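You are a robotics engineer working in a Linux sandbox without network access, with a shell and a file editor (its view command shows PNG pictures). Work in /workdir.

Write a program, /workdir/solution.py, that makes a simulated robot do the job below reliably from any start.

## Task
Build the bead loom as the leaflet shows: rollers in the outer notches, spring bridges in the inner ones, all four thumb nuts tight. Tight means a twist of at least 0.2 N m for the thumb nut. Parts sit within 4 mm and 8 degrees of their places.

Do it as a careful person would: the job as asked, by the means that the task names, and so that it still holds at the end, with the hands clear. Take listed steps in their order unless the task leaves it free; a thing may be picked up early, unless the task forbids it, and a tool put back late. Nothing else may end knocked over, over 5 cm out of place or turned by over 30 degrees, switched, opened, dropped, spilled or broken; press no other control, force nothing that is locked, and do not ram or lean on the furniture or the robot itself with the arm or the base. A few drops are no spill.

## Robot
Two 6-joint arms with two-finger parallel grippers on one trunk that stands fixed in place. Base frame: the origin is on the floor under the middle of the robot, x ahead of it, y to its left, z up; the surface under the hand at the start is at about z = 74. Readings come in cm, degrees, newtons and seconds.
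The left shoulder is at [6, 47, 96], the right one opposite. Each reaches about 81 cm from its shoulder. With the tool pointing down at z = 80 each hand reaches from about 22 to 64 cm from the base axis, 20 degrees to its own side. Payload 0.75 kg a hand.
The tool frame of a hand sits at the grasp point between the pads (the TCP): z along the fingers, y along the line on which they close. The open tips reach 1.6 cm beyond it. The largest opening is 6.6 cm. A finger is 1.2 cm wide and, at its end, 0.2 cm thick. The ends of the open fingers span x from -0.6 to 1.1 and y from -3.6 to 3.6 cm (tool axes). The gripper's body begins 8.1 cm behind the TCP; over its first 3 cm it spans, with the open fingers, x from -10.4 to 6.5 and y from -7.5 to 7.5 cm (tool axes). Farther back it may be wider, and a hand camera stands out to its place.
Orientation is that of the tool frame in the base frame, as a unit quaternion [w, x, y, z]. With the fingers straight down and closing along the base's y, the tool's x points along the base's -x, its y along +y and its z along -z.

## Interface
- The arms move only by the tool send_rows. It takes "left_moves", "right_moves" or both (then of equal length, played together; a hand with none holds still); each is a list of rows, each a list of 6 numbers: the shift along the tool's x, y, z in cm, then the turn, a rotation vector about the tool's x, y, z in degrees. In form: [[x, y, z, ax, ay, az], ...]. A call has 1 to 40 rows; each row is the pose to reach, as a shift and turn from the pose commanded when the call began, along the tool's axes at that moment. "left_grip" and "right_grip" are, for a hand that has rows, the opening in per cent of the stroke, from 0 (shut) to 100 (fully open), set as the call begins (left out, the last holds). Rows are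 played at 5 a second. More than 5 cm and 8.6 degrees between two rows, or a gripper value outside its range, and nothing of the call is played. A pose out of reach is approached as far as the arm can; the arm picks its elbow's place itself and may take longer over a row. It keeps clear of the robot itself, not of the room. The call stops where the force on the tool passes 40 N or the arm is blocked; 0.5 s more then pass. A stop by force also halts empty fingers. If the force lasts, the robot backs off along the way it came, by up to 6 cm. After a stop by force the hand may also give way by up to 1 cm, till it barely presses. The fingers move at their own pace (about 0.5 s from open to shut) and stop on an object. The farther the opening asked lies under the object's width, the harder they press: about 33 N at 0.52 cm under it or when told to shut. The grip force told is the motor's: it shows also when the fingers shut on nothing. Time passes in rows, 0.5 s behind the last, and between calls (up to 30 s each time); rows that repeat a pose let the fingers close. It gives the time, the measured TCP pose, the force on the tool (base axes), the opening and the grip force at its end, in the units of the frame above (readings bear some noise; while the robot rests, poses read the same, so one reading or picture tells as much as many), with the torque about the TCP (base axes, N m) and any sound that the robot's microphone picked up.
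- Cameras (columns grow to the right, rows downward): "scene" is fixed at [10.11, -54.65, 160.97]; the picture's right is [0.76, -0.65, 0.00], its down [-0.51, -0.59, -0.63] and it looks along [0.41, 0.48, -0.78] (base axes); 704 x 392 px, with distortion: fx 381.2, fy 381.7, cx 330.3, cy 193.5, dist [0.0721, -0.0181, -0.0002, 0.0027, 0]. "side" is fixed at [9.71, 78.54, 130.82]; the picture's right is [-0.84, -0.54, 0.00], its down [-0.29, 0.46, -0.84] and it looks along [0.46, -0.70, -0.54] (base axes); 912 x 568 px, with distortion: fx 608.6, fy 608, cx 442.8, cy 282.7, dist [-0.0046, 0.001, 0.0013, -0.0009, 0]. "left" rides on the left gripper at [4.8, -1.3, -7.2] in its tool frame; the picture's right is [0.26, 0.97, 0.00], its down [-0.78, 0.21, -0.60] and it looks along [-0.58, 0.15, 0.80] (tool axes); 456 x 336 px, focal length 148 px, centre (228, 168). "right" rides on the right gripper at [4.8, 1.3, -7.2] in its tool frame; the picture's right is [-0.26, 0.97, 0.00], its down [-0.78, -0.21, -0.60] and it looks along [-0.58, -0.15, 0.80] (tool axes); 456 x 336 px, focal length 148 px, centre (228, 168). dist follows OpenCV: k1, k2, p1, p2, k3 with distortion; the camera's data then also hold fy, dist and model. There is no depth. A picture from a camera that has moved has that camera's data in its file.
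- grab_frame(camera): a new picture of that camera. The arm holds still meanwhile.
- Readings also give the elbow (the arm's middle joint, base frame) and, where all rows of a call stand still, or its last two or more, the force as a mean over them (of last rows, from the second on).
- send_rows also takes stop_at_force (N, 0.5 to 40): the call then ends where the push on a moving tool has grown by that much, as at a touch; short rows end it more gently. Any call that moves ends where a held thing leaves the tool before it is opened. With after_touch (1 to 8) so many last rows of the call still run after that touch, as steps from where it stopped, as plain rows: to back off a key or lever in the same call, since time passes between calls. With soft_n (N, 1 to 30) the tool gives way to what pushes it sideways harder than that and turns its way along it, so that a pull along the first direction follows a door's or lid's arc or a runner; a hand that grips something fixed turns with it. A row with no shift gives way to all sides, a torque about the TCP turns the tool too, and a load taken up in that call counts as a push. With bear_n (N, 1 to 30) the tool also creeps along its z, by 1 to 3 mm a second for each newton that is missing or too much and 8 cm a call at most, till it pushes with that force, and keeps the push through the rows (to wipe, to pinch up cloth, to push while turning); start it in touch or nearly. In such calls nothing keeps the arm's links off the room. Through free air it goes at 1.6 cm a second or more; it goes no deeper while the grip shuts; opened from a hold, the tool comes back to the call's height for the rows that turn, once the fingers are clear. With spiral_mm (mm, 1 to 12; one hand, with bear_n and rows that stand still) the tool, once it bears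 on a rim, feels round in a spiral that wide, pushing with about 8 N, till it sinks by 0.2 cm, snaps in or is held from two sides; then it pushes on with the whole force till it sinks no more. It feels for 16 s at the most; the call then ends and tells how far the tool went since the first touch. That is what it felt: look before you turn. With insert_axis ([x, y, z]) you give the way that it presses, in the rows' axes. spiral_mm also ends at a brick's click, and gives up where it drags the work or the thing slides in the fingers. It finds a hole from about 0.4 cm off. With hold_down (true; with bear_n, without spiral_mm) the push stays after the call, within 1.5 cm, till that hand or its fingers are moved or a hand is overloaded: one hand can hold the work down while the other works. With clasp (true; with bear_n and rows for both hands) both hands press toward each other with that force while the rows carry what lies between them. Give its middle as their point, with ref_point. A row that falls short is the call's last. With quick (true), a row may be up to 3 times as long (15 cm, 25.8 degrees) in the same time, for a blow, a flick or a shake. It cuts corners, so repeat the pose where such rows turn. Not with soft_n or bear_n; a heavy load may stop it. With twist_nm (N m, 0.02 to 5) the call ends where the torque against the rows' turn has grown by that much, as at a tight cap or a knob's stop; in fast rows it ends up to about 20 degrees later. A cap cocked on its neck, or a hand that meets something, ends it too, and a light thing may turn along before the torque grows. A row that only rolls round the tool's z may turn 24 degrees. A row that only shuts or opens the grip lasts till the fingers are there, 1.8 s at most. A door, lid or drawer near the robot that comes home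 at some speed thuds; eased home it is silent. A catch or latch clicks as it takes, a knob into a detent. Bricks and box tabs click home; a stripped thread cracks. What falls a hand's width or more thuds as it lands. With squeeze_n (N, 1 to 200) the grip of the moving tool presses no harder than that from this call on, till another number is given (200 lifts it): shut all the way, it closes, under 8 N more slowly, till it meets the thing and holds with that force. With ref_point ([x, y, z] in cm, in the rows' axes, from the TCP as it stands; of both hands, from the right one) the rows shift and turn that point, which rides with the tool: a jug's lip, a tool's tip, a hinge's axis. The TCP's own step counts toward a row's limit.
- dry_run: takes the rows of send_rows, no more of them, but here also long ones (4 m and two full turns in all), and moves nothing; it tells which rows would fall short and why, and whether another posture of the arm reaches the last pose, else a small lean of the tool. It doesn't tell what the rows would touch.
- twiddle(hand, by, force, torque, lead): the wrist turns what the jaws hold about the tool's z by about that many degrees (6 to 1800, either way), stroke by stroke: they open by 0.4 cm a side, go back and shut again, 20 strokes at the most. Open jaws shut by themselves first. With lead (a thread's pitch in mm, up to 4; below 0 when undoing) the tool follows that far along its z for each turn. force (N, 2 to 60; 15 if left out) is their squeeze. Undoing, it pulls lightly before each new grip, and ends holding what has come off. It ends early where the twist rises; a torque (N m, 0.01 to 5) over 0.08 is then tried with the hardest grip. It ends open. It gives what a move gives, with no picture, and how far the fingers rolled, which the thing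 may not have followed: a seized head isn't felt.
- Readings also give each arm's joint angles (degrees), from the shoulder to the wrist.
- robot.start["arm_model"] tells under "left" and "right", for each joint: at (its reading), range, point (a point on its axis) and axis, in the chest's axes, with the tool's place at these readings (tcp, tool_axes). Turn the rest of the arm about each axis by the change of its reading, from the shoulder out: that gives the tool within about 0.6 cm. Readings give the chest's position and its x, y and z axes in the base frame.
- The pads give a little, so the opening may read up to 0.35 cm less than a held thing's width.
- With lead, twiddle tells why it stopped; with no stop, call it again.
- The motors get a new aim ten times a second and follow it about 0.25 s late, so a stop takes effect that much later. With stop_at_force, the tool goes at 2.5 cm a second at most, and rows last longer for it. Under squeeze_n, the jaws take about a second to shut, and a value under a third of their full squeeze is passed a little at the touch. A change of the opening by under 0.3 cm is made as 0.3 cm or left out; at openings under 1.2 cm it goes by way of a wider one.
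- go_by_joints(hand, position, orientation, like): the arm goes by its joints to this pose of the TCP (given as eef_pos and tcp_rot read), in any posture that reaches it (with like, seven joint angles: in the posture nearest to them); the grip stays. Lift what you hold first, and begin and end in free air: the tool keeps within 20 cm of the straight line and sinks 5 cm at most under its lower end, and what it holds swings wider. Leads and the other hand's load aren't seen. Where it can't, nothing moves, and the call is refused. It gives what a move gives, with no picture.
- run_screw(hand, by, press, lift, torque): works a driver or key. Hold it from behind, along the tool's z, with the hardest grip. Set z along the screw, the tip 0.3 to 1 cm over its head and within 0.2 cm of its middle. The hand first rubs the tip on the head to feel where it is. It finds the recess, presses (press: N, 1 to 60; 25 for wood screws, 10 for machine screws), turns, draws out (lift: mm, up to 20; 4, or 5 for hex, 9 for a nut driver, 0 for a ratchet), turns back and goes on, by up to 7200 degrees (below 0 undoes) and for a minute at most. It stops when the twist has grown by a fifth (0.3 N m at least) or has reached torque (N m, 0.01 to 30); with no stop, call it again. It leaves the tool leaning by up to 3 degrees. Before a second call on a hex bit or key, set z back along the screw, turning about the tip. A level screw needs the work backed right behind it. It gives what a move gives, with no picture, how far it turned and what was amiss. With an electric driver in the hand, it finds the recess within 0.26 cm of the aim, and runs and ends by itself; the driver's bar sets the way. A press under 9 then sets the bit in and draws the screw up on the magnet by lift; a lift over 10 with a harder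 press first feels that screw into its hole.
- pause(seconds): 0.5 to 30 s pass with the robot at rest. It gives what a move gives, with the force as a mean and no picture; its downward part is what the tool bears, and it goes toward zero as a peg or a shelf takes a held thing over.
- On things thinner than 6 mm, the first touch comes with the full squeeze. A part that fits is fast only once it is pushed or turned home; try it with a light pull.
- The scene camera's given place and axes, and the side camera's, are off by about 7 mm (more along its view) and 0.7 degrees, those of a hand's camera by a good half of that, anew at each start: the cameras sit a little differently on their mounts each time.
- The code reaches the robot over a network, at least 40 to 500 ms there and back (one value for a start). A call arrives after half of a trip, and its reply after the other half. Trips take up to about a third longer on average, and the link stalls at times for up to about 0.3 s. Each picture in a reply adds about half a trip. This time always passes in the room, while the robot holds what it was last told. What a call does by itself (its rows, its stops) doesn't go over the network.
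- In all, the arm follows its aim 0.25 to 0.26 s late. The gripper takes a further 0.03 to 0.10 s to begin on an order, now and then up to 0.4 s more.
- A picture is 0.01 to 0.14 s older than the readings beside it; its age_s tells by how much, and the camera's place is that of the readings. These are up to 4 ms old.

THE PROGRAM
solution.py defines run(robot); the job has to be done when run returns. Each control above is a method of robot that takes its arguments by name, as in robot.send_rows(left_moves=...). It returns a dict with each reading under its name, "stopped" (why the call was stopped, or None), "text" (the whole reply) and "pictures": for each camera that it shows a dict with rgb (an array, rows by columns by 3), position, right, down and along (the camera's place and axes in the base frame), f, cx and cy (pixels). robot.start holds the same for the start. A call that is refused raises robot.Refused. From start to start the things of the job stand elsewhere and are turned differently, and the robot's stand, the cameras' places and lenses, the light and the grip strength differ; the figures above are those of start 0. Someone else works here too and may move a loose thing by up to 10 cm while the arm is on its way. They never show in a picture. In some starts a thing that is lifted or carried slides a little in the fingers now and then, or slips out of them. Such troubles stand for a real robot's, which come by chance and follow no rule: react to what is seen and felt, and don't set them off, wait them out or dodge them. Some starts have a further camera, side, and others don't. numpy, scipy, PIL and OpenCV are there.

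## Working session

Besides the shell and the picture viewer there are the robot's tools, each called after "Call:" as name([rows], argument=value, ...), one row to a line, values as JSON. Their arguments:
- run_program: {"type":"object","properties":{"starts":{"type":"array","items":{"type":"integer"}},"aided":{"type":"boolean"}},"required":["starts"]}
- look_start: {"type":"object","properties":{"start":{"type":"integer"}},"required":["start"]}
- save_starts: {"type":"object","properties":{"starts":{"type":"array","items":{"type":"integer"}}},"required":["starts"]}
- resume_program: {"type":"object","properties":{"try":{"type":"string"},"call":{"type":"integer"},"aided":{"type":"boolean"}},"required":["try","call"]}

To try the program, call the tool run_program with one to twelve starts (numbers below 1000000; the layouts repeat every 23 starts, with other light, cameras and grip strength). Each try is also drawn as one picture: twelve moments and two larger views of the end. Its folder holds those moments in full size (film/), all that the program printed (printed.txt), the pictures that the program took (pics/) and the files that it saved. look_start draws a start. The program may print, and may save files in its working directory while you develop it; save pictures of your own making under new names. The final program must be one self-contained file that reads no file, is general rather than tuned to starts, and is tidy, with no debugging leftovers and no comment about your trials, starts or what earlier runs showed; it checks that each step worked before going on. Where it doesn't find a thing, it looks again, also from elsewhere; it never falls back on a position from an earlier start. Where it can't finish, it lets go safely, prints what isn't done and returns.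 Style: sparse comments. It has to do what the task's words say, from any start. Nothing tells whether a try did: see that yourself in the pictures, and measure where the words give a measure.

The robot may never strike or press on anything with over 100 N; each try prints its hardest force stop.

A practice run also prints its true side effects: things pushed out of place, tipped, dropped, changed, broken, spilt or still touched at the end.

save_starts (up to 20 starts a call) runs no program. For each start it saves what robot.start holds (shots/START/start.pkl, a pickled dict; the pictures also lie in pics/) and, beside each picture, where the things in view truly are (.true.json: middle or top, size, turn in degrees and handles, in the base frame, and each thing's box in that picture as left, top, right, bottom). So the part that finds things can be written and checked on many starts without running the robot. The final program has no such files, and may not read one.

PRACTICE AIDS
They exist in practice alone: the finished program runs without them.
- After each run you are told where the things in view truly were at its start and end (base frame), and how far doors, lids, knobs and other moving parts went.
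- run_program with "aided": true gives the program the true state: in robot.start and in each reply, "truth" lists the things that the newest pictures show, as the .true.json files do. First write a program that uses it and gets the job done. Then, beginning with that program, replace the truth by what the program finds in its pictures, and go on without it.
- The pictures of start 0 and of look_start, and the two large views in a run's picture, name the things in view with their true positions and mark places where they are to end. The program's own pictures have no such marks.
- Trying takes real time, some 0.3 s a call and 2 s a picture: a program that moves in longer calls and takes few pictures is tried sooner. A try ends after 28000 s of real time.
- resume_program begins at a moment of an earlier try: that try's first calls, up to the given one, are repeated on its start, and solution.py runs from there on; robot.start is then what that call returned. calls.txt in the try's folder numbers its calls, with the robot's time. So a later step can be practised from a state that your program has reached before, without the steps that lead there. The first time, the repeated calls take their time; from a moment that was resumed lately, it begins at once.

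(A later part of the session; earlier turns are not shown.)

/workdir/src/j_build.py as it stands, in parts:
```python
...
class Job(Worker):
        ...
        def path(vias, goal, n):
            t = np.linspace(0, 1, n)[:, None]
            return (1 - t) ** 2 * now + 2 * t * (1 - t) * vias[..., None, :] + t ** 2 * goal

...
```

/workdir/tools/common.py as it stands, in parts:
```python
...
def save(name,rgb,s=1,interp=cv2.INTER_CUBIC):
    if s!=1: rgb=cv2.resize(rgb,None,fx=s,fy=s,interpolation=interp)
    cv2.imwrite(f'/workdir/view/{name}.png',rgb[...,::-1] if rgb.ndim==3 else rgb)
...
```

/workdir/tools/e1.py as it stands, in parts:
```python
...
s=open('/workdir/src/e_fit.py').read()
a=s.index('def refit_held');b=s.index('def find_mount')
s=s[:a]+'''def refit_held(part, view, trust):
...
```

Call:
run_program(starts=[1000,1001,1002,1003,1004,1005,1006,1007,1008,1009,1010,1011])

```text
start 1000: the program ran to its end; ended at 2607 s after 1589 calls; force stops 0; side effects: none; picture: runs/045_start1000/film.png
truly, at the start (base frame, cm): loom base middle [53.2, 10.1, 78.4], turned 85.0 degrees; warp roller middle [28.9, 50.8, 75.1], turned -15.0 degrees; spring bridge middle [44.5, 40.0, 76.3], turned -90.0 degrees; loom cheek middle [57.0, 32.3, 77.5], turned -90.0 degrees; clamp bar middle [55.1, 40.9, 75.3], turned -60.0 degrees; loom cheek middle [74.2, 44.1, 76.7], turned -137.0 degrees; clamp bar middle [45.8, 32.3, 75.3], turned -90.0 degrees; warp roller middle [43.5, -27.5, 75.9], turned -87.0 degrees; spring bridge middle [43.3, -22.5, 76.3], turned -87.0 degrees; loom cheek middle [57.2, -16.4, 77.5], turned -173.0 degrees; clamp bar middle [53.3, -23.2, 75.3], turned -85.0 degrees; loom cheek middle [69.5, -27.6, 76.7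], turned -105.0 degrees; clamp bar middle [54.2, -10.7, 75.3], turned 117.0 degrees; thumb nut middle [28.8, 22.3, 74.7], turned 161.0 degrees; thumb nut middle [42.8, 45.0, 75.6], turned -45.0 degrees; thumb nut middle [36.0, -31.9, 74.8], turned -147.0 degrees
truly, at the end (base frame, cm): loom base middle [33.2, 8.0, 78.4], turned 83.0 degrees; warp roller middle [34.8, 19.7, 80.0], turned -97.0 degrees; spring bridge middle [34.2, 16.1, 81.1], turned -97.0 degrees; loom cheek middle [29.7, 18.5, 78.2], turned -97.0 degrees; clamp bar middle [39.2, 17.3, 81.0], turned -98.0 degrees; loom cheek middle [39.2, 17.4, 78.2], turned -97.0 degrees; clamp bar middle [29.7, 18.5, 81.0], turned -96.0 degrees; warp roller middle [31.8, -3.7, 80.0], turned -97.0 degrees; spring bridge middle [32.1, 0.0, 81.1], turned -97.0 degrees; loom cheek middle [27.2, -1.3, 78.2], turned -97.0 degrees; clamp bar middle [27.2, -1.3, 81.0], turned -98.0 degrees; loom cheek middle [36.8, -2.5, 78.2], turned -97.0 degrees; clamp bar middle [36.7, -2.5, 81.0], turned -97.0 degrees; thumb nut middle [29.6, 18.5, 82.3], turned -172.0 degrees; thumb nut middle [39.2, 17.3, 82.3], turned 174.0 degrees; thumb nut middle [36.7, -2.5, 82.3], turned -149.0 degrees
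Trying again: the fingers did not close on the bar
Trying again: the nut is jammed between the rails
Trying again: the nut is jammed between the rails
Trying again: the nut is jammed between the rails
Trying again: the hand did not get there: stopped in row 5 (left hand): the held thing left the tool; the commanded pose is now the measured one
Trying again: the nut has slipped out
Trying again: the hand did not get there: it fell short
Trying again: the fingers did not close on the nut
The loom is built and all four nuts are tight.

start 1001: the program ran to its end; ended at 1653 s after 1034 calls; force stops 0; side effects: none; picture: runs/045_start1001/film.png
truly, at the start (base frame, cm): loom base middle [40.7, -1.3, 78.4], turned 48.0 degrees; warp roller middle [44.5, 35.0, 75.9], turned -90.0 degrees; spring bridge middle [37.6, 27.2, 76.3], turned 82.0 degrees; loom cheek middle [57.0, 22.3, 77.5], turned -90.0 degrees; clamp bar middle [51.8, 24.5, 75.3], turned -14.0 degrees; loom cheek middle [73.1, 32.7, 76.7], turned -48.0 degrees; clamp bar middle [56.0, 32.8, 75.3], turned -49.0 degrees; warp roller middle [44.5, -38.0, 75.9], turned -90.0 degrees; spring bridge middle [44.5, -33.0, 76.3], turned -90.0 degrees; loom cheek middle [57.0, -25.3, 77.5], turned -90.0 degrees; clamp bar middle [52.7, -26.4, 75.3], turned 74.0 degrees; loom cheek middle [64.6, -39.2, 76.7], turned 25.0 degrees; clamp bar middle [49.0, -19.4, 74.9], turned 2.0 degrees; thumb nut middle [44.4, 16.4, 75.0], turned -173.0 degrees; thumb nut middle [35.6, 37.4, 74.8], turned -146.0 degrees; thumb nut middle [38.8, -19.6, 75.2], turned 129.0 degrees
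truly, at the end (base frame, cm): loom base middle [37.5, -0.4, 78.4], turned 84.0 degrees; warp roller middle [38.8, 11.3, 80.0], turned -96.0 degrees; spring bridge middle [38.5, 7.7, 81.1], turned 84.0 degrees; loom cheek middle [33.8, 10.1, 78.2], turned -96.0 degrees; clamp bar middle [33.8, 10.0, 81.0], turned -95.0 degrees; loom cheek middle [43.4, 9.1, 78.2], turned -96.0 degrees; clamp bar middle [43.4, 9.1, 81.0], turned -94.0 degrees; warp roller middle [36.3, -12.1, 80.0], turned -96.0 degrees; spring bridge middle [36.5, -8.4, 81.1], turned -96.0 degrees; loom cheek middle [31.6, -9.7, 78.2], turned -96.0 degrees; clamp bar middle [31.7, -9.7, 81.0], turned 84.0 degrees; loom cheek middle [41.2, -10.8, 78.2], turned 84.0 degrees; clamp bar middle [41.2, -10.8, 81.0], turned 84.0 degrees; thumb nut middle [43.3, 9.1, 82.3], turned -139.0 degrees; thumb nut middle [33.8, 10.1, 82.3], turned 151.0 degrees; thumb nut middle [41.2, -10.8, 82.3], turned 148.0 degrees
Trying again: no loose bar is in sight
The loom is built and all four nuts are tight.

start 1002: the program ran to its end; ended at 1774 s after 1054 calls; force stops 0; side effects: none; picture: runs/045_start1002/film.png
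truly, at the start (base frame, cm): loom base middle [43.0, -4.4, 78.4], turned 5.0 degrees; warp roller middle [44.5, 30.0, 75.9], turned -90.0 degrees; spring bridge middle [44.5, 25.0, 76.3], turned -90.0 degrees; loom cheek middle [58.9, 19.1, 77.5], turned -35.0 degrees; clamp bar middle [45.0, 19.6, 75.3], turned -84.0 degrees; loom cheek middle [64.9, 28.7, 76.7], turned -123.0 degrees; clamp bar middle [35.8, 25.3, 74.9], turned -93.0 degrees; warp roller middle [44.2, -57.2, 75.1], turned -58.0 degrees; spring bridge middle [44.4, -37.2, 76.3], turned -94.0 degrees; loom cheek middle [65.0, -44.5, 76.7], turned -172.0 degrees; clamp bar middle [37.5, -30.8, 75.3], turned -118.0 degrees; loom cheek middle [58.8, -33.0, 77.5], turned -171.0 degrees; clamp bar middle [54.2, -24.6, 75.1], turned -167.0 degrees; thumb nut middle [44.6, 10.8, 75.3], turned -2.0 degrees; thumb nut middle [52.1, 19.7, 75.5], turned -72.0 degrees; thumb nut middle [42.7, -23.4, 75.0], turned 31.0 degrees
truly, at the end (base frame, cm): loom base middle [34.1, -1.8, 78.4], turned 85.0 degrees; warp roller middle [35.2, 9.9, 80.0], turned -94.0 degrees; spring bridge middle [34.8, 6.3, 81.1], turned -94.0 degrees; loom cheek middle [30.1, 8.5, 78.2], turned -95.0 degrees; clamp bar middle [30.1, 8.5, 81.0], turned -94.0 degrees; loom cheek middle [39.7, 7.8, 78.2], turned 86.0 degrees; clamp bar middle [39.7, 7.8, 81.0], turned -94.0 degrees; warp roller middle [33.2, -13.6, 80.0], turned -95.0 degrees; spring bridge middle [33.5, -9.9, 81.1], turned -95.0 degrees; loom cheek middle [38.1, -12.1, 78.2], turned -95.0 degrees; clamp bar middle [38.1, -12.1, 81.0], turned -96.0 degrees; loom cheek middle [28.6, -11.4, 78.2], turned -95.0 degrees; clamp bar middle [28.5, -11.4, 81.0], turned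 -95.0 degrees; thumb nut middle [28.5, -11.4, 82.3], turned 43.0 degrees; thumb nut middle [30.1, 8.5, 82.3], turned -129.0 degrees; thumb nut middle [38.1, -12.2, 82.3], turned 25.0 degrees
The loom is built and all four nuts are tight.

start 1003: the program ran to its end; ended at 1799 s after 1110 calls; force stops 0; side effects: none; picture: runs/045_start1003/film.png
truly, at the start (base frame, cm): loom base middle [45.1, 7.6, 78.4], turned -23.0 degrees; warp roller middle [37.3, 50.3, 75.1], turned -74.0 degrees; spring bridge middle [44.5, 40.0, 76.3], turned -90.0 degrees; loom cheek middle [57.9, 35.3, 77.5], turned 26.0 degrees; clamp bar middle [50.1, 34.7, 75.3], turned 76.0 degrees; loom cheek middle [77.1, 43.7, 76.7], turned -108.0 degrees; clamp bar middle [45.8, 32.3, 75.3], turned -90.0 degrees; warp roller middle [40.4, -29.4, 75.9], turned -94.0 degrees; spring bridge middle [45.7, -22.1, 76.3], turned -93.0 degrees; loom cheek middle [58.4, -18.2, 77.5], turned -5.0 degrees; clamp bar middle [51.0, -9.4, 75.3], turned -86.0 degrees; loom cheek middle [58.2, -28.1, 77.5], turned -13.0 degrees; clamp bar middle [47.3, -14.5, 75.3], turned -93.0 degrees; thumb nut middle [35.0, 23.6, 74.7], turned 176.0 degrees; thumb nut middle [53.3, 48.5, 75.1], turned 110.0 degrees; thumb nut middle [42.2, -18.1, 75.5], turned -8.0 degrees
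truly, at the end (base frame, cm): loom base middle [31.2, 7.3, 78.4], turned -103.0 degrees; warp roller middle [34.0, 18.9, 80.0], turned -103.0 degrees; spring bridge middle [33.1, 15.2, 81.1], turned -104.0 degrees; loom cheek middle [28.8, 18.2, 78.2], turned -104.0 degrees; clamp bar middle [28.8, 18.2, 81.0], turned -102.0 degrees; loom cheek middle [38.1, 16.0, 78.2], turned -103.0 degrees; clamp bar middle [38.1, 16.0, 81.0], turned -104.0 degrees; warp roller middle [28.4, -4.2, 80.0], turned -103.0 degrees; spring bridge middle [29.2, -0.6, 81.1], turned -103.0 degrees; loom cheek middle [33.5, -3.5, 78.2], turned 77.0 degrees; clamp bar middle [33.5, -3.5, 81.0], turned 76.0 degrees; loom cheek middle [24.2, -1.2, 78.2], turned 76.0 degrees; clamp bar middle [24.2, -1.2, 81.0], turned -104.0 degrees; thumb nut middle [28.8, 18.2, 82.3], turned -163.0 degrees; thumb nut middle [38.1, 16.0, 82.3], turned 149.0 degrees; thumb nut middle [33.5, -3.5, 82.3], turned -12.0 degrees
Trying again: the bar is no longer where it was
The loom is built and all four nuts are tight.

start 1004: the program ran to its end; ended at 1809 s after 1117 calls; force stops 0; side effects: none; picture: runs/045_start1004/film.png
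truly, at the start (base frame, cm): loom base middle [44.4, -4.1, 78.4], turned -175.0 degrees; warp roller middle [47.0, 43.6, 75.1], turned 94.0 degrees; spring bridge middle [44.5, 30.0, 76.3], turned -90.0 degrees; loom cheek middle [57.9, 24.2, 77.5], turned -144.0 degrees; clamp bar middle [49.4, 24.3, 75.3], turned -96.0 degrees; loom cheek middle [57.2, 36.0, 77.5], turned -62.0 degrees; clamp bar middle [45.8, 22.3, 75.3], turned -90.0 degrees; warp roller middle [44.5, -38.0, 75.9], turned -90.0 degrees; spring bridge middle [44.5, -33.0, 76.3], turned -90.0 degrees; loom cheek middle [57.0, -22.6, 77.5], turned -145.0 degrees; clamp bar middle [51.3, -25.3, 75.3], turned -90.0 degrees; loom cheek middle [66.5, -35.8, 76.7], turned 142.0 degrees; clamp bar middle [45.8, -25.3, 75.3], turned -90.0 degrees; thumb nut middle [51.3, 16.1, 74.9], turned -107.0 degrees; thumb nut middle [35.7, 25.1, 75.0], turned -40.0 degrees; thumb nut middle [40.3, -20.5, 75.5], turned 6.0 degrees
truly, at the end (base frame, cm): loom base middle [37.5, 0.1, 78.4], turned -98.0 degrees; warp roller middle [39.1, 11.8, 80.0], turned 83.0 degrees; spring bridge middle [38.7, 8.2, 81.1], turned -98.0 degrees; loom cheek middle [43.6, 9.4, 78.2], turned 83.0 degrees; clamp bar middle [43.7, 9.4, 81.0], turned -96.0 degrees; loom cheek middle [34.1, 10.6, 78.2], turned -97.0 degrees; clamp bar middle [34.1, 10.7, 81.0], turned -96.0 degrees; warp roller middle [36.0, -11.6, 80.0], turned -98.0 degrees; spring bridge middle [36.4, -7.9, 81.1], turned -98.0 degrees; loom cheek middle [31.5, -9.1, 78.2], turned -98.0 degrees; clamp bar middle [31.5, -9.2, 81.0], turned -98.0 degrees; loom cheek middle [41.0, -10.4, 78.2], turned 82.0 degrees; clamp bar middle [41.0, -10.4, 81.0], turned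 -97.0 degrees; thumb nut middle [43.6, 9.4, 82.3], turned -108.0 degrees; thumb nut middle [34.1, 10.6, 82.3], turned -93.0 degrees; thumb nut middle [41.0, -10.4, 82.3], turned 5.0 degrees
Trying again: the fingers did not close on the bar
The loom is built and all four nuts are tight.

start 1005: the program ran to its end; ended at 1638 s after 1037 calls; force stops 0; side effects: none; picture: runs/045_start1005/film.png
truly, at the start (base frame, cm): loom base middle [42.9, -1.6, 78.4], turned -24.0 degrees; warp roller middle [45.5, 34.1, 75.9], turned -87.0 degrees; spring bridge middle [45.8, 29.1, 76.3], turned -87.0 degrees; loom cheek middle [58.7, 22.1, 77.5], turned -87.0 degrees; clamp bar middle [53.0, 21.8, 75.3], turned -87.0 degrees; loom cheek middle [58.2, 36.0, 77.5], turned 152.0 degrees; clamp bar middle [46.2, 21.8, 75.3], turned 95.0 degrees; warp roller middle [45.6, -38.8, 75.9], turned -89.0 degrees; spring bridge middle [45.5, -33.8, 76.3], turned -89.0 degrees; loom cheek middle [57.9, -25.9, 77.5], turned -89.0 degrees; clamp bar middle [52.2, -26.0, 75.3], turned -89.0 degrees; loom cheek middle [71.0, -37.7, 76.7], turned 66.0 degrees; clamp bar middle [46.7, -26.1, 75.3], turned -89.0 degrees; thumb nut middle [31.2, 19.1, 74.7], turned -58.0 degrees; thumb nut middle [41.6, 23.7, 75.5], turned 93.0 degrees; thumb nut middle [40.8, -23.6, 75.5], turned 91.0 degrees
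truly, at the end (base frame, cm): loom base middle [38.0, -0.9, 78.4], turned -76.0 degrees; warp roller middle [35.2, 10.5, 80.0], turned -76.0 degrees; spring bridge middle [36.1, 7.0, 81.1], turned -76.0 degrees; loom cheek middle [40.3, 9.9, 78.2], turned -76.0 degrees; clamp bar middle [40.3, 9.9, 81.0], turned -76.0 degrees; loom cheek middle [31.0, 7.7, 78.2], turned 104.0 degrees; clamp bar middle [31.0, 7.7, 81.0], turned 104.0 degrees; warp roller middle [41.0, -12.4, 80.0], turned -76.0 degrees; spring bridge middle [39.9, -8.8, 81.1], turned -77.0 degrees; loom cheek middle [35.8, -11.7, 78.2], turned -76.0 degrees; clamp bar middle [35.7, -11.8, 81.0], turned -76.0 degrees; loom cheek middle [45.1, -9.5, 78.2], turned 104.0 degrees; clamp bar middle [45.1, -9.6, 81.0], turned -76.0 degrees; thumb nut middle [40.3, 9.9, 82.3], turned -83.0 degrees; thumb nut middle [31.0, 7.6, 82.3], turned 42.0 degrees; thumb nut middle [45.0, -9.5, 82.3], turned 96.0 degrees
Trying again: the hand did not get there: stopped in row 27 (left hand): the held thing left the tool; the commanded pose is now the measured one
The loom is built and all four nuts are tight.

start 1006: the program ran to its end; ended at 2432 s after 1289 calls; force stops 0; side effects: none; picture: runs/045_start1006/film.png
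truly, at the start (base frame, cm): loom base middle [51.4, -4.6, 78.4], turned 33.0 degrees; warp roller middle [49.5, 35.0, 75.9], turned -90.0 degrees; spring bridge middle [49.5, 30.0, 76.3], turned -90.0 degrees; loom cheek middle [62.0, 22.3, 77.5], turned -90.0 degrees; clamp bar middle [56.6, 25.7, 75.3], turned -15.0 degrees; loom cheek middle [70.4, 35.0, 76.7], turned 86.0 degrees; clamp bar middle [50.8, 22.3, 75.3], turned -90.0 degrees; warp roller middle [40.8, -39.9, 75.7], turned -99.0 degrees; spring bridge middle [49.5, -33.0, 76.3], turned -90.0 degrees; loom cheek middle [62.0, -25.3, 77.5], turned -90.0 degrees; clamp bar middle [53.4, -22.9, 75.3], turned -176.0 degrees; loom cheek middle [64.7, -38.5, 77.5], turned 72.0 degrees; clamp bar middle [60.1, -31.5, 75.3], turned -3.0 degrees; thumb nut middle [59.2, 13.2, 74.7], turned -141.0 degrees; thumb nut middle [43.0, 24.3, 75.5], turned 150.0 degrees; thumb nut middle [43.4, -22.4, 75.5], turned -166.0 degrees
truly, at the end (base frame, cm): loom base middle [37.9, 0.5, 78.4], turned 82.0 degrees; warp roller middle [39.6, 12.3, 80.0], turned -98.0 degrees; spring bridge middle [39.2, 8.6, 81.1], turned -98.0 degrees; loom cheek middle [34.6, 11.1, 78.2], turned -98.0 degrees; clamp bar middle [34.6, 11.1, 81.0], turned -98.0 degrees; loom cheek middle [44.1, 9.8, 78.2], turned 82.0 degrees; clamp bar middle [44.1, 9.8, 81.0], turned -99.0 degrees; warp roller middle [36.4, -11.2, 80.0], turned -98.0 degrees; spring bridge middle [36.7, -7.5, 81.1], turned -98.0 degrees; loom cheek middle [41.3, -10.0, 78.2], turned 82.0 degrees; clamp bar middle [31.8, -8.6, 81.0], turned -98.0 degrees; loom cheek middle [31.7, -8.6, 78.2], turned -98.0 degrees; clamp bar middle [41.2, -10.1, 81.0], turned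 83.0 degrees; thumb nut middle [44.1, 9.8, 82.3], turned 161.0 degrees; thumb nut middle [34.6, 11.1, 82.3], turned 89.0 degrees; thumb nut middle [31.7, -8.7, 82.3], turned -152.0 degrees
The loom is built and all four nuts are tight.

start 1007: the program ran to its end; ended at 1873 s after 1182 calls; force stops 0; side effects: none; picture: runs/045_start1007/film.png
truly, at the start (base frame, cm): loom base middle [48.3, 4.4, 78.4], turned -31.0 degrees; warp roller middle [49.2, 41.6, 75.9], turned -85.0 degrees; spring bridge middle [49.6, 36.7, 76.3], turned -85.0 degrees; loom cheek middle [64.1, 29.7, 77.5], turned -167.0 degrees; clamp bar middle [57.0, 29.6, 75.3], turned -85.0 degrees; loom cheek middle [61.8, 40.4, 77.5], turned -85.0 degrees; clamp bar middle [51.6, 29.1, 75.3], turned -85.0 degrees; warp roller middle [51.2, -34.1, 75.7], turned 171.0 degrees; spring bridge middle [43.1, -33.7, 76.1], turned 178.0 degrees; loom cheek middle [62.0, -27.5, 77.5], turned 51.0 degrees; clamp bar middle [39.6, -23.0, 74.8], turned -86.0 degrees; loom cheek middle [72.5, -32.0, 76.7], turned -154.0 degrees; clamp bar middle [50.2, -19.6, 75.3], turned 40.0 degrees; thumb nut middle [53.9, 20.8, 74.7], turned 73.0 degrees; thumb nut middle [45.6, 31.2, 75.5], turned 95.0 degrees; thumb nut middle [60.6, -16.6, 75.5], turned -176.0 degrees
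truly, at the end (base frame, cm): loom base middle [35.9, 5.7, 78.4], turned -103.0 degrees; warp roller middle [38.7, 17.2, 80.0], turned -103.0 degrees; spring bridge middle [37.7, 13.6, 81.1], turned -103.0 degrees; loom cheek middle [42.8, 14.3, 78.2], turned 77.0 degrees; clamp bar middle [33.4, 16.5, 81.0], turned -103.0 degrees; loom cheek middle [33.5, 16.5, 78.2], turned -103.0 degrees; clamp bar middle [42.8, 14.3, 81.0], turned -105.0 degrees; warp roller middle [33.3, -5.8, 80.0], turned 77.0 degrees; spring bridge middle [34.1, -2.2, 81.1], turned 77.0 degrees; loom cheek middle [28.9, -2.9, 78.2], turned 76.0 degrees; clamp bar middle [38.2, -5.1, 81.0], turned -104.0 degrees; loom cheek middle [38.3, -5.1, 78.2], turned -103.0 degrees; clamp bar middle [28.9, -2.9, 81.0], turned 75.0 degrees; thumb nut middle [42.8, 14.3, 82.3], turned 81.0 degrees; thumb nut middle [33.5, 16.5, 82.3], turned 41.0 degrees; thumb nut middle [38.3, -5.1, 82.3], turned -149.0 degrees
Trying again: the cheek has slipped out
Trying again: the fingers did not close on the bar
The loom is built and all four nuts are tight.

start 1008: the program ran to its end; ended at 2151 s after 1089 calls; force stops 0; side effects: none; picture: runs/045_start1008/film.png
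truly, at the start (base frame, cm): loom base middle [50.4, -0.3, 78.4], turned -128.0 degrees; warp roller middle [49.5, 35.0, 75.9], turned -90.0 degrees; spring bridge middle [49.5, 30.0, 76.3], turned -90.0 degrees; loom cheek middle [62.0, 22.3, 77.5], turned -90.0 degrees; clamp bar middle [56.3, 24.3, 75.3], turned 32.0 degrees; loom cheek middle [72.1, 35.7, 76.7], turned 89.0 degrees; clamp bar middle [50.8, 22.3, 75.3], turned -90.0 degrees; warp roller middle [49.5, -38.0, 75.9], turned -90.0 degrees; spring bridge middle [42.5, -32.7, 76.3], turned 87.0 degrees; loom cheek middle [62.6, -21.7, 77.5], turned -116.0 degrees; clamp bar middle [58.0, -25.3, 75.3], turned 93.0 degrees; loom cheek middle [69.9, -38.5, 76.7], turned 110.0 degrees; clamp bar middle [50.8, -25.3, 75.3], turned -90.0 degrees; thumb nut middle [45.0, 19.7, 75.5], turned 90.0 degrees; thumb nut middle [45.0, 24.9, 75.5], turned 90.0 degrees; thumb nut middle [51.8, -19.0, 74.8], turned 177.0 degrees
truly, at the end (base frame, cm): loom base middle [38.7, 0.4, 78.4], turned -93.0 degrees; warp roller middle [39.6, 12.2, 80.0], turned -93.0 degrees; spring bridge middle [39.4, 8.5, 81.1], turned -93.0 degrees; loom cheek middle [34.6, 10.7, 78.2], turned -93.0 degrees; clamp bar middle [34.6, 10.7, 81.0], turned -91.0 degrees; loom cheek middle [44.1, 10.1, 78.2], turned 87.0 degrees; clamp bar middle [44.1, 10.1, 81.0], turned -93.0 degrees; warp roller middle [38.1, -11.4, 80.0], turned -93.0 degrees; spring bridge middle [38.2, -7.7, 81.1], turned 86.0 degrees; loom cheek middle [33.4, -9.3, 78.2], turned 86.0 degrees; clamp bar middle [33.4, -9.3, 81.0], turned 89.0 degrees; loom cheek middle [43.0, -9.9, 78.2], turned 87.0 degrees; clamp bar middle [42.9, -9.9, 81.0], turned -92.0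 degrees; thumb nut middle [44.1, 10.1, 82.3], turned 29.0 degrees; thumb nut middle [34.5, 10.6, 82.3], turned 40.0 degrees; thumb nut middle [33.3, -9.3, 82.3], turned 129.0 degrees
Trying again: the hand did not get there: stopped in row 5 (left hand): the held thing left the tool; the commanded pose is now the measured one
Trying again: the cheek has slipped out
The loom is built and all four nuts are tight.

start 1009: the program ran to its end; ended at 1837 s after 1111 calls; force stops 0; side effects: none; picture: runs/045_start1009/film.png
truly, at the start (base frame, cm): loom base middle [42.6, 0.3, 78.4], turned 177.0 degrees; warp roller middle [38.3, 52.7, 75.1], turned -116.0 degrees; spring bridge middle [39.5, 35.0, 76.3], turned -90.0 degrees; loom cheek middle [52.8, 28.9, 77.5], turned -41.0 degrees; clamp bar middle [42.6, 29.7, 75.3], turned -121.0 degrees; loom cheek middle [53.5, 38.3, 77.5], turned -136.0 degrees; clamp bar middle [30.8, 26.4, 74.9], turned -88.0 degrees; warp roller middle [46.1, -34.5, 75.9], turned 109.0 degrees; spring bridge middle [39.5, -28.0, 76.3], turned -90.0 degrees; loom cheek middle [52.3, -22.8, 77.5], turned 79.0 degrees; clamp bar middle [42.2, -14.1, 74.9], turned 178.0 degrees; loom cheek middle [63.2, -32.3, 76.7], turned -46.0 degrees; clamp bar middle [33.5, -34.4, 75.3], turned 86.0 degrees; thumb nut middle [37.4, 22.5, 75.5], turned 152.0 degrees; thumb nut middle [35.7, 28.7, 75.5], turned -150.0 degrees; thumb nut middle [33.4, -13.8, 75.3], turned -5.0 degrees
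truly, at the end (base frame, cm): loom base middle [34.8, 5.9, 78.4], turned 82.0 degrees; warp roller middle [36.5, 17.6, 80.0], turned -98.0 degrees; spring bridge middle [35.9, 13.9, 81.1], turned -98.0 degrees; loom cheek middle [31.5, 16.5, 78.2], turned -99.0 degrees; clamp bar middle [31.5, 16.5, 81.0], turned 81.0 degrees; loom cheek middle [41.1, 15.1, 78.2], turned 82.0 degrees; clamp bar middle [41.0, 15.1, 81.0], turned -99.0 degrees; warp roller middle [33.3, -5.8, 80.0], turned 82.0 degrees; spring bridge middle [33.8, -2.1, 81.1], turned -98.0 degrees; loom cheek middle [28.7, -3.3, 78.2], turned 82.0 degrees; clamp bar middle [38.2, -4.6, 81.0], turned 83.0 degrees; loom cheek middle [38.2, -4.6, 78.2], turned 82.0 degrees; clamp bar middle [28.7, -3.3, 81.0], turned 81.0 degrees; thumb nut middle [41.0, 15.1, 82.3], turned -164.0 degrees; thumb nut middle [31.5, 16.5, 82.3], turned 161.0 degrees; thumb nut middle [38.2, -4.6, 82.3], turned 132.0 degrees
Trying again: the bar has shifted in the fingers
The loom is built and all four nuts are tight.

start 1010: the program ran to its end; ended at 1729 s after 1042 calls; force stops 0; side effects: none; picture: runs/045_start1010/film.png
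truly, at the start (base frame, cm): loom base middle [43.8, -5.9, 78.4], turned 62.0 degrees; warp roller middle [34.0, 28.8, 75.9], turned 87.0 degrees; spring bridge middle [40.6, 25.2, 76.3], turned -88.0 degrees; loom cheek middle [53.3, 17.9, 77.5], turned -88.0 degrees; clamp bar middle [47.6, 17.7, 75.3], turned -88.0 degrees; loom cheek middle [52.9, 32.1, 77.5], turned -54.0 degrees; clamp bar middle [40.4, 20.4, 75.3], turned -11.0 degrees; warp roller middle [39.5, -43.0, 75.9], turned -90.0 degrees; spring bridge middle [39.5, -38.0, 76.3], turned -90.0 degrees; loom cheek middle [52.0, -30.3, 77.5], turned -90.0 degrees; clamp bar middle [46.3, -30.3, 75.3], turned -90.0 degrees; loom cheek middle [61.6, -43.1, 76.7], turned -133.0 degrees; clamp bar middle [40.8, -30.3, 75.3], turned -90.0 degrees; thumb nut middle [32.4, 15.5, 75.2], turned 150.0 degrees; thumb nut middle [43.6, 30.1, 75.5], turned 122.0 degrees; thumb nut middle [34.6, -25.7, 75.5], turned -141.0 degrees
truly, at the end (base frame, cm): loom base middle [34.6, -2.1, 78.4], turned 85.0 degrees; warp roller middle [35.7, 9.7, 80.0], turned 85.0 degrees; spring bridge middle [35.3, 6.0, 81.1], turned -95.0 degrees; loom cheek middle [40.3, 7.5, 78.2], turned -95.0 degrees; clamp bar middle [40.3, 7.4, 81.0], turned -95.0 degrees; loom cheek middle [30.7, 8.2, 78.2], turned -95.0 degrees; clamp bar middle [30.7, 8.3, 81.0], turned -95.0 degrees; warp roller middle [33.8, -13.8, 80.0], turned -95.0 degrees; spring bridge middle [33.9, -10.2, 81.1], turned -95.0 degrees; loom cheek middle [38.5, -12.4, 78.2], turned -95.0 degrees; clamp bar middle [38.5, -12.5, 81.0], turned -94.0 degrees; loom cheek middle [29.0, -11.6, 78.2], turned -95.0 degrees; clamp bar middle [29.1, -11.6, 81.0], turned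 -95.0 degrees; thumb nut middle [40.3, 7.5, 82.3], turned 35.0 degrees; thumb nut middle [30.7, 8.3, 82.3], turned 52.0 degrees; thumb nut middle [29.0, -11.6, 82.3], turned -134.0 degrees
The loom is built and all four nuts are tight.

start 1011: the program ran to its end; ended at 1896 s after 1217 calls; force stops 0; side effects: none; picture: runs/045_start1011/film.png
truly, at the start (base frame, cm): loom base middle [43.9, -4.2, 78.4], turned -9.0 degrees; warp roller middle [44.5, 25.0, 75.9], turned -90.0 degrees; spring bridge middle [54.6, 30.6, 74.6], turned -81.0 degrees; loom cheek middle [66.6, 24.3, 76.7], turned -157.0 degrees; clamp bar middle [51.3, 12.3, 75.3], turned -90.0 degrees; loom cheek middle [57.0, 22.7, 77.5], turned -90.0 degrees; clamp bar middle [46.6, 13.9, 75.3], turned -97.0 degrees; warp roller middle [39.8, -52.2, 75.6], turned 16.0 degrees; spring bridge middle [40.1, -36.1, 76.3], turned -179.0 degrees; loom cheek middle [57.0, -35.3, 77.5], turned -90.0 degrees; clamp bar middle [51.6, -37.6, 75.3], turned -72.0 degrees; loom cheek middle [58.5, -46.4, 77.5], turned 53.0 degrees; clamp bar middle [45.8, -35.3, 75.3], turned -90.0 degrees; thumb nut middle [29.7, 9.7, 74.7], turned -71.0 degrees; thumb nut middle [41.9, 13.5, 75.5], turned -155.0 degrees; thumb nut middle [35.9, -30.9, 75.0], turned 101.0 degrees
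truly, at the end (base frame, cm): loom base middle [31.7, -7.2, 78.4], turned -83.0 degrees; warp roller middle [30.3, 4.6, 80.0], turned -83.0 degrees; spring bridge middle [30.6, 0.9, 81.1], turned 97.0 degrees; loom cheek middle [35.2, 3.4, 78.2], turned -83.0 degrees; clamp bar middle [35.2, 3.3, 81.0], turned -83.0 degrees; loom cheek middle [25.7, 2.1, 78.2], turned -83.0 degrees; clamp bar middle [25.7, 2.1, 81.0], turned -83.0 degrees; warp roller middle [33.2, -18.9, 80.0], turned 97.0 degrees; spring bridge middle [32.7, -15.2, 81.1], turned 97.0 degrees; loom cheek middle [37.7, -16.5, 78.2], turned -83.0 degrees; clamp bar middle [37.7, -16.4, 81.0], turned 96.0 degrees; loom cheek middle [28.2, -17.7, 78.2], turned 97.0 degrees; clamp bar middle [28.2, -17.7, 81.0], turned -83.0 degrees; thumb nut middle [25.7, 2.2, 82.3], turned -88.0 degrees; thumb nut middle [35.2, 3.4, 82.3], turned 176.0 degrees; thumb nut middle [37.7, -16.5, 82.3], turned 174.0 degrees
Trying again: the cheek has slipped out
The loom is built and all four nuts are tight.
```

```bash
cd /workdir; ls runs/045_start1000 runs/045_start1000/film; ls runs/045_start1000/pics | tail -5; ls runs/045_start1000/pics | wc -l; tail -5 runs/045_start1000/calls.txt | cut -c1-200; ls view | head -40
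```

```text
runs/045_start1000:
calls.txt
film
film.png
pics
printed.txt
solution.py

runs/045_start1000/film:
00_0s.png
01_50s.png
02_116s.png
03_262s.png
04_415s.png
05_632s.png
06_867s.png
07_1067s.png
08_1319s.png
09_1803s.png
10_2222s.png
11_2607s.png
968_right.png
977_right.json
977_right.png
988_right.json
988_right.png
836
1585 2598.1 s send_rows
1586 2598.2 s grab_frame
1587 2602.9 s send_rows
1588 2603.0 s grab_frame
1589 2606.7 s send_rows
a.png
b.png
bar.png
bridge.png
cheek.png
lab.png
m.png
nut.png
roller.png
scenes0.png
scenes1.png
scenes2.png
scenes3.png
```

View /workdir/runs/045_start1000/film.png

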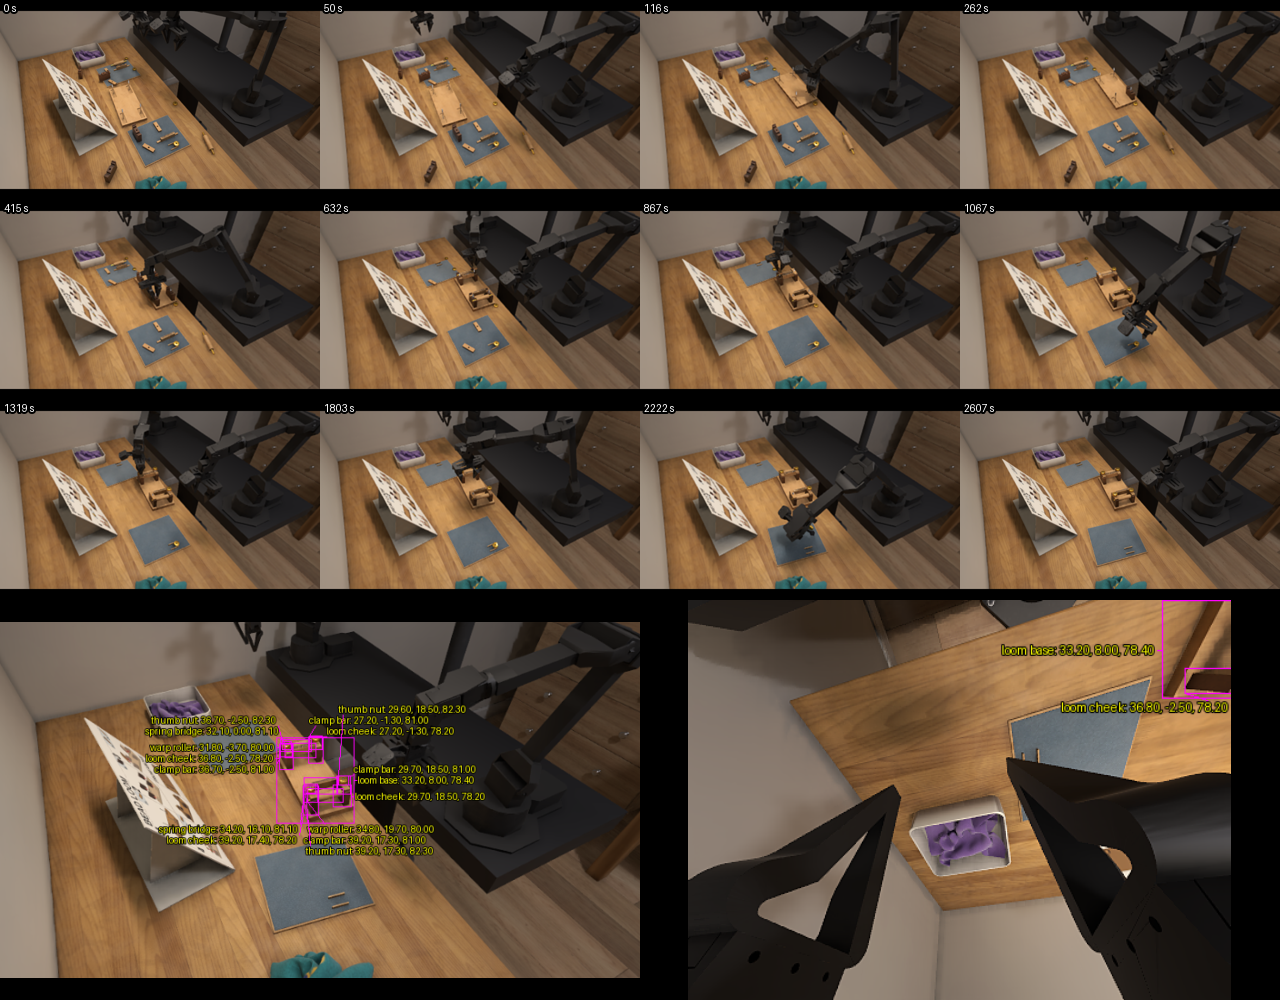

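```bash
cd /workdir && cat > tools/ends.py <<'E'
import glob,sys
import numpy as np
from PIL import Image,ImageDraw
out=[]
for d in sorted(glob.glob('../runs/%s_*'%sys.argv[1])):
    im=Image.open(sorted(glob.glob(d+'/film/*.png'))[-1]).convert('RGB');w,h=im.size
    c=im.crop((int(.36*w),int(.2*h),int(.62*w),int(.64*h)));c=c.resize((400,int(400*c.height/c.width)),Image.LANCZOS)
    ImageDraw.Draw(c).text((4,4),d.split('start')[-1],fill='white');out.append(np.array(c))
print(w,h)
while len(out)%4: out.append(0*out[0])
Image.fromarray(np.vstack([np.hstack(out[i:i+4]) for i in range(0,len(out),4)])).save('../view/a.png')
E
cd tools && python3 ends.py 045
```

```text
640 400
```

View /workdir/view/a.png

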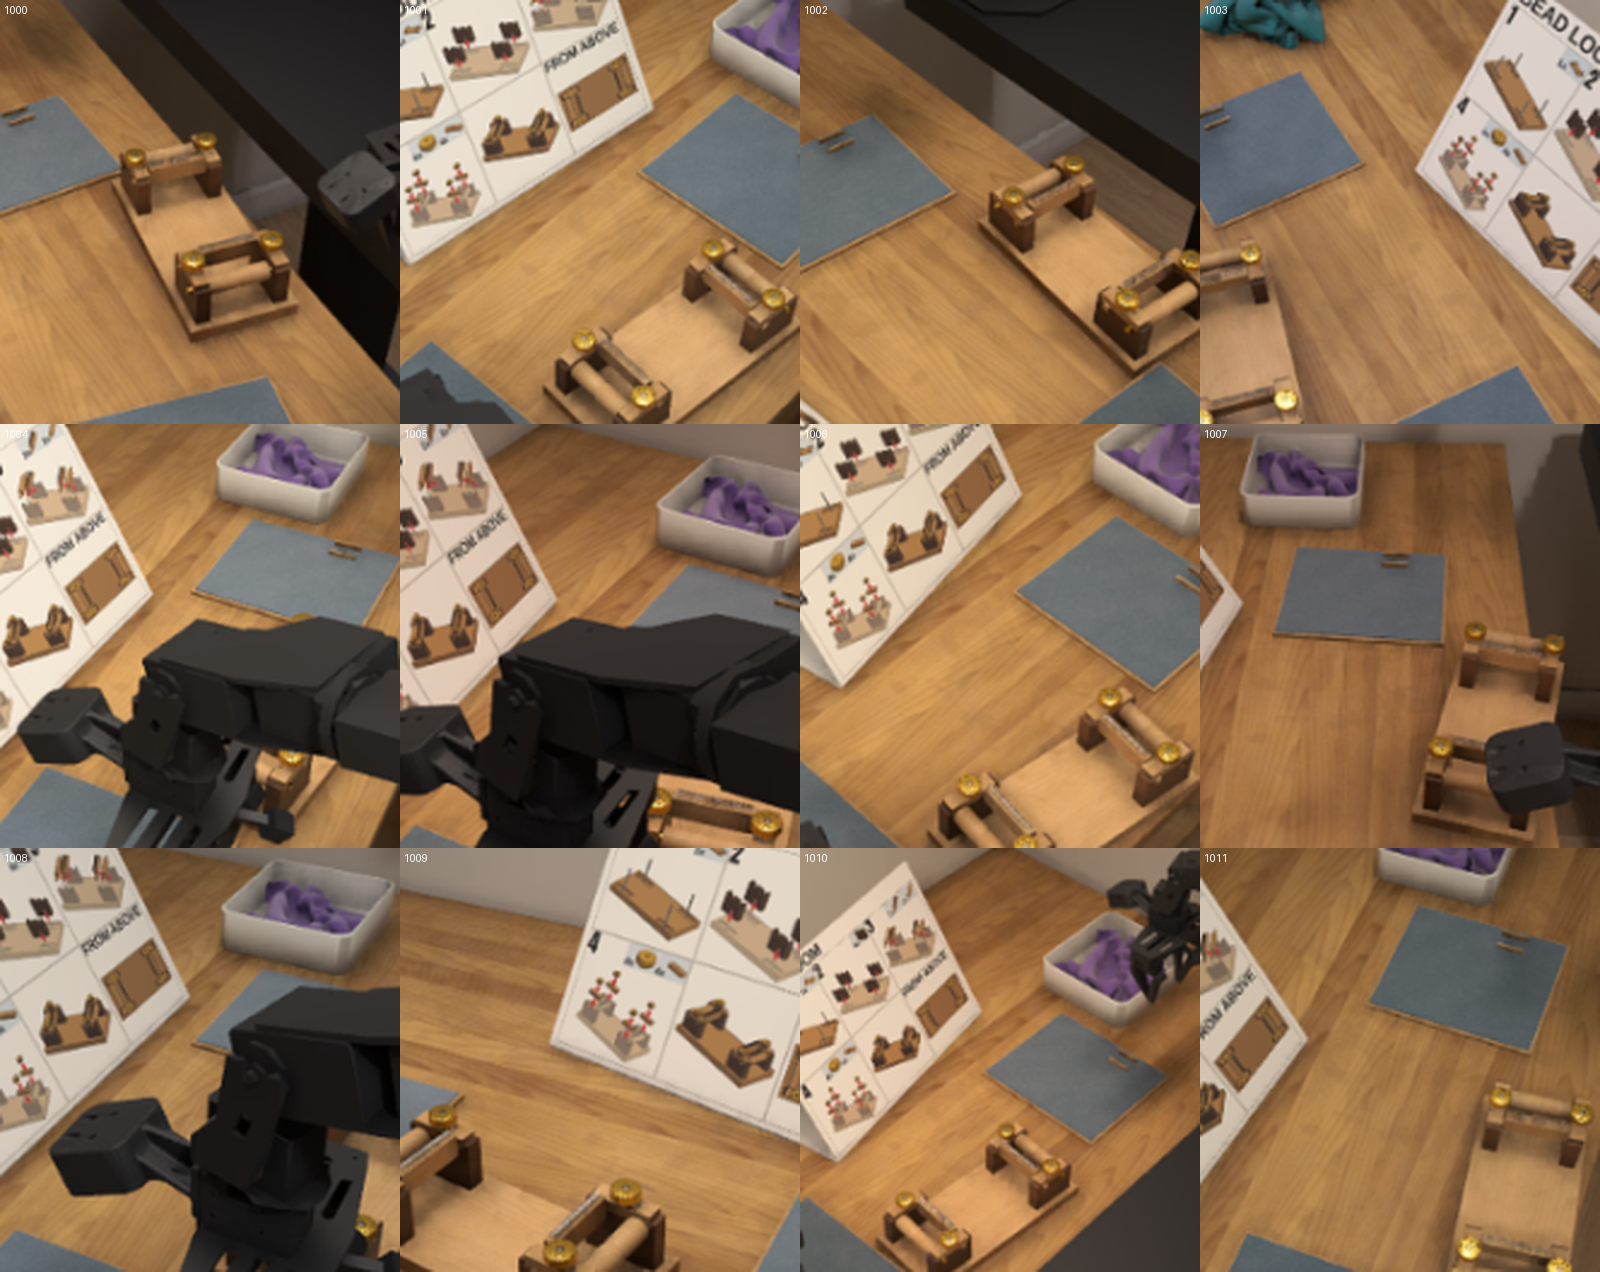

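```bash
cd /workdir && cat > tools/ends2.py <<'E'
import glob,sys,os
import numpy as np
from PIL import Image,ImageDraw
out=[]
for d in sorted(glob.glob('../runs/%s_*'%sys.argv[1])):
    if len(sys.argv)>2 and d.split('start')[-1] not in sys.argv[2].split(','): continue
    for side in('left','right'):
        f=sorted(glob.glob(d+'/pics/*_%s.png'%side),key=lambda f:int(os.path.basename(f).split('_')[0]))[-2]
        c=Image.open(f).convert('RGB').crop((28,0,428,250))
        ImageDraw.Draw(c).text((4,4),d.split('start')[-1]+' '+side,fill='white');out.append(np.array(c))
while len(out)%4: out.append(0*out[0])
Image.fromarray(np.vstack([np.hstack(out[i:i+4]) for i in range(0,len(out),4)])).save('../view/a.png')
E
cd tools && python3 ends2.py 045 1003,1004,1005,1007,1008,1009
```

```text
(no output)
```

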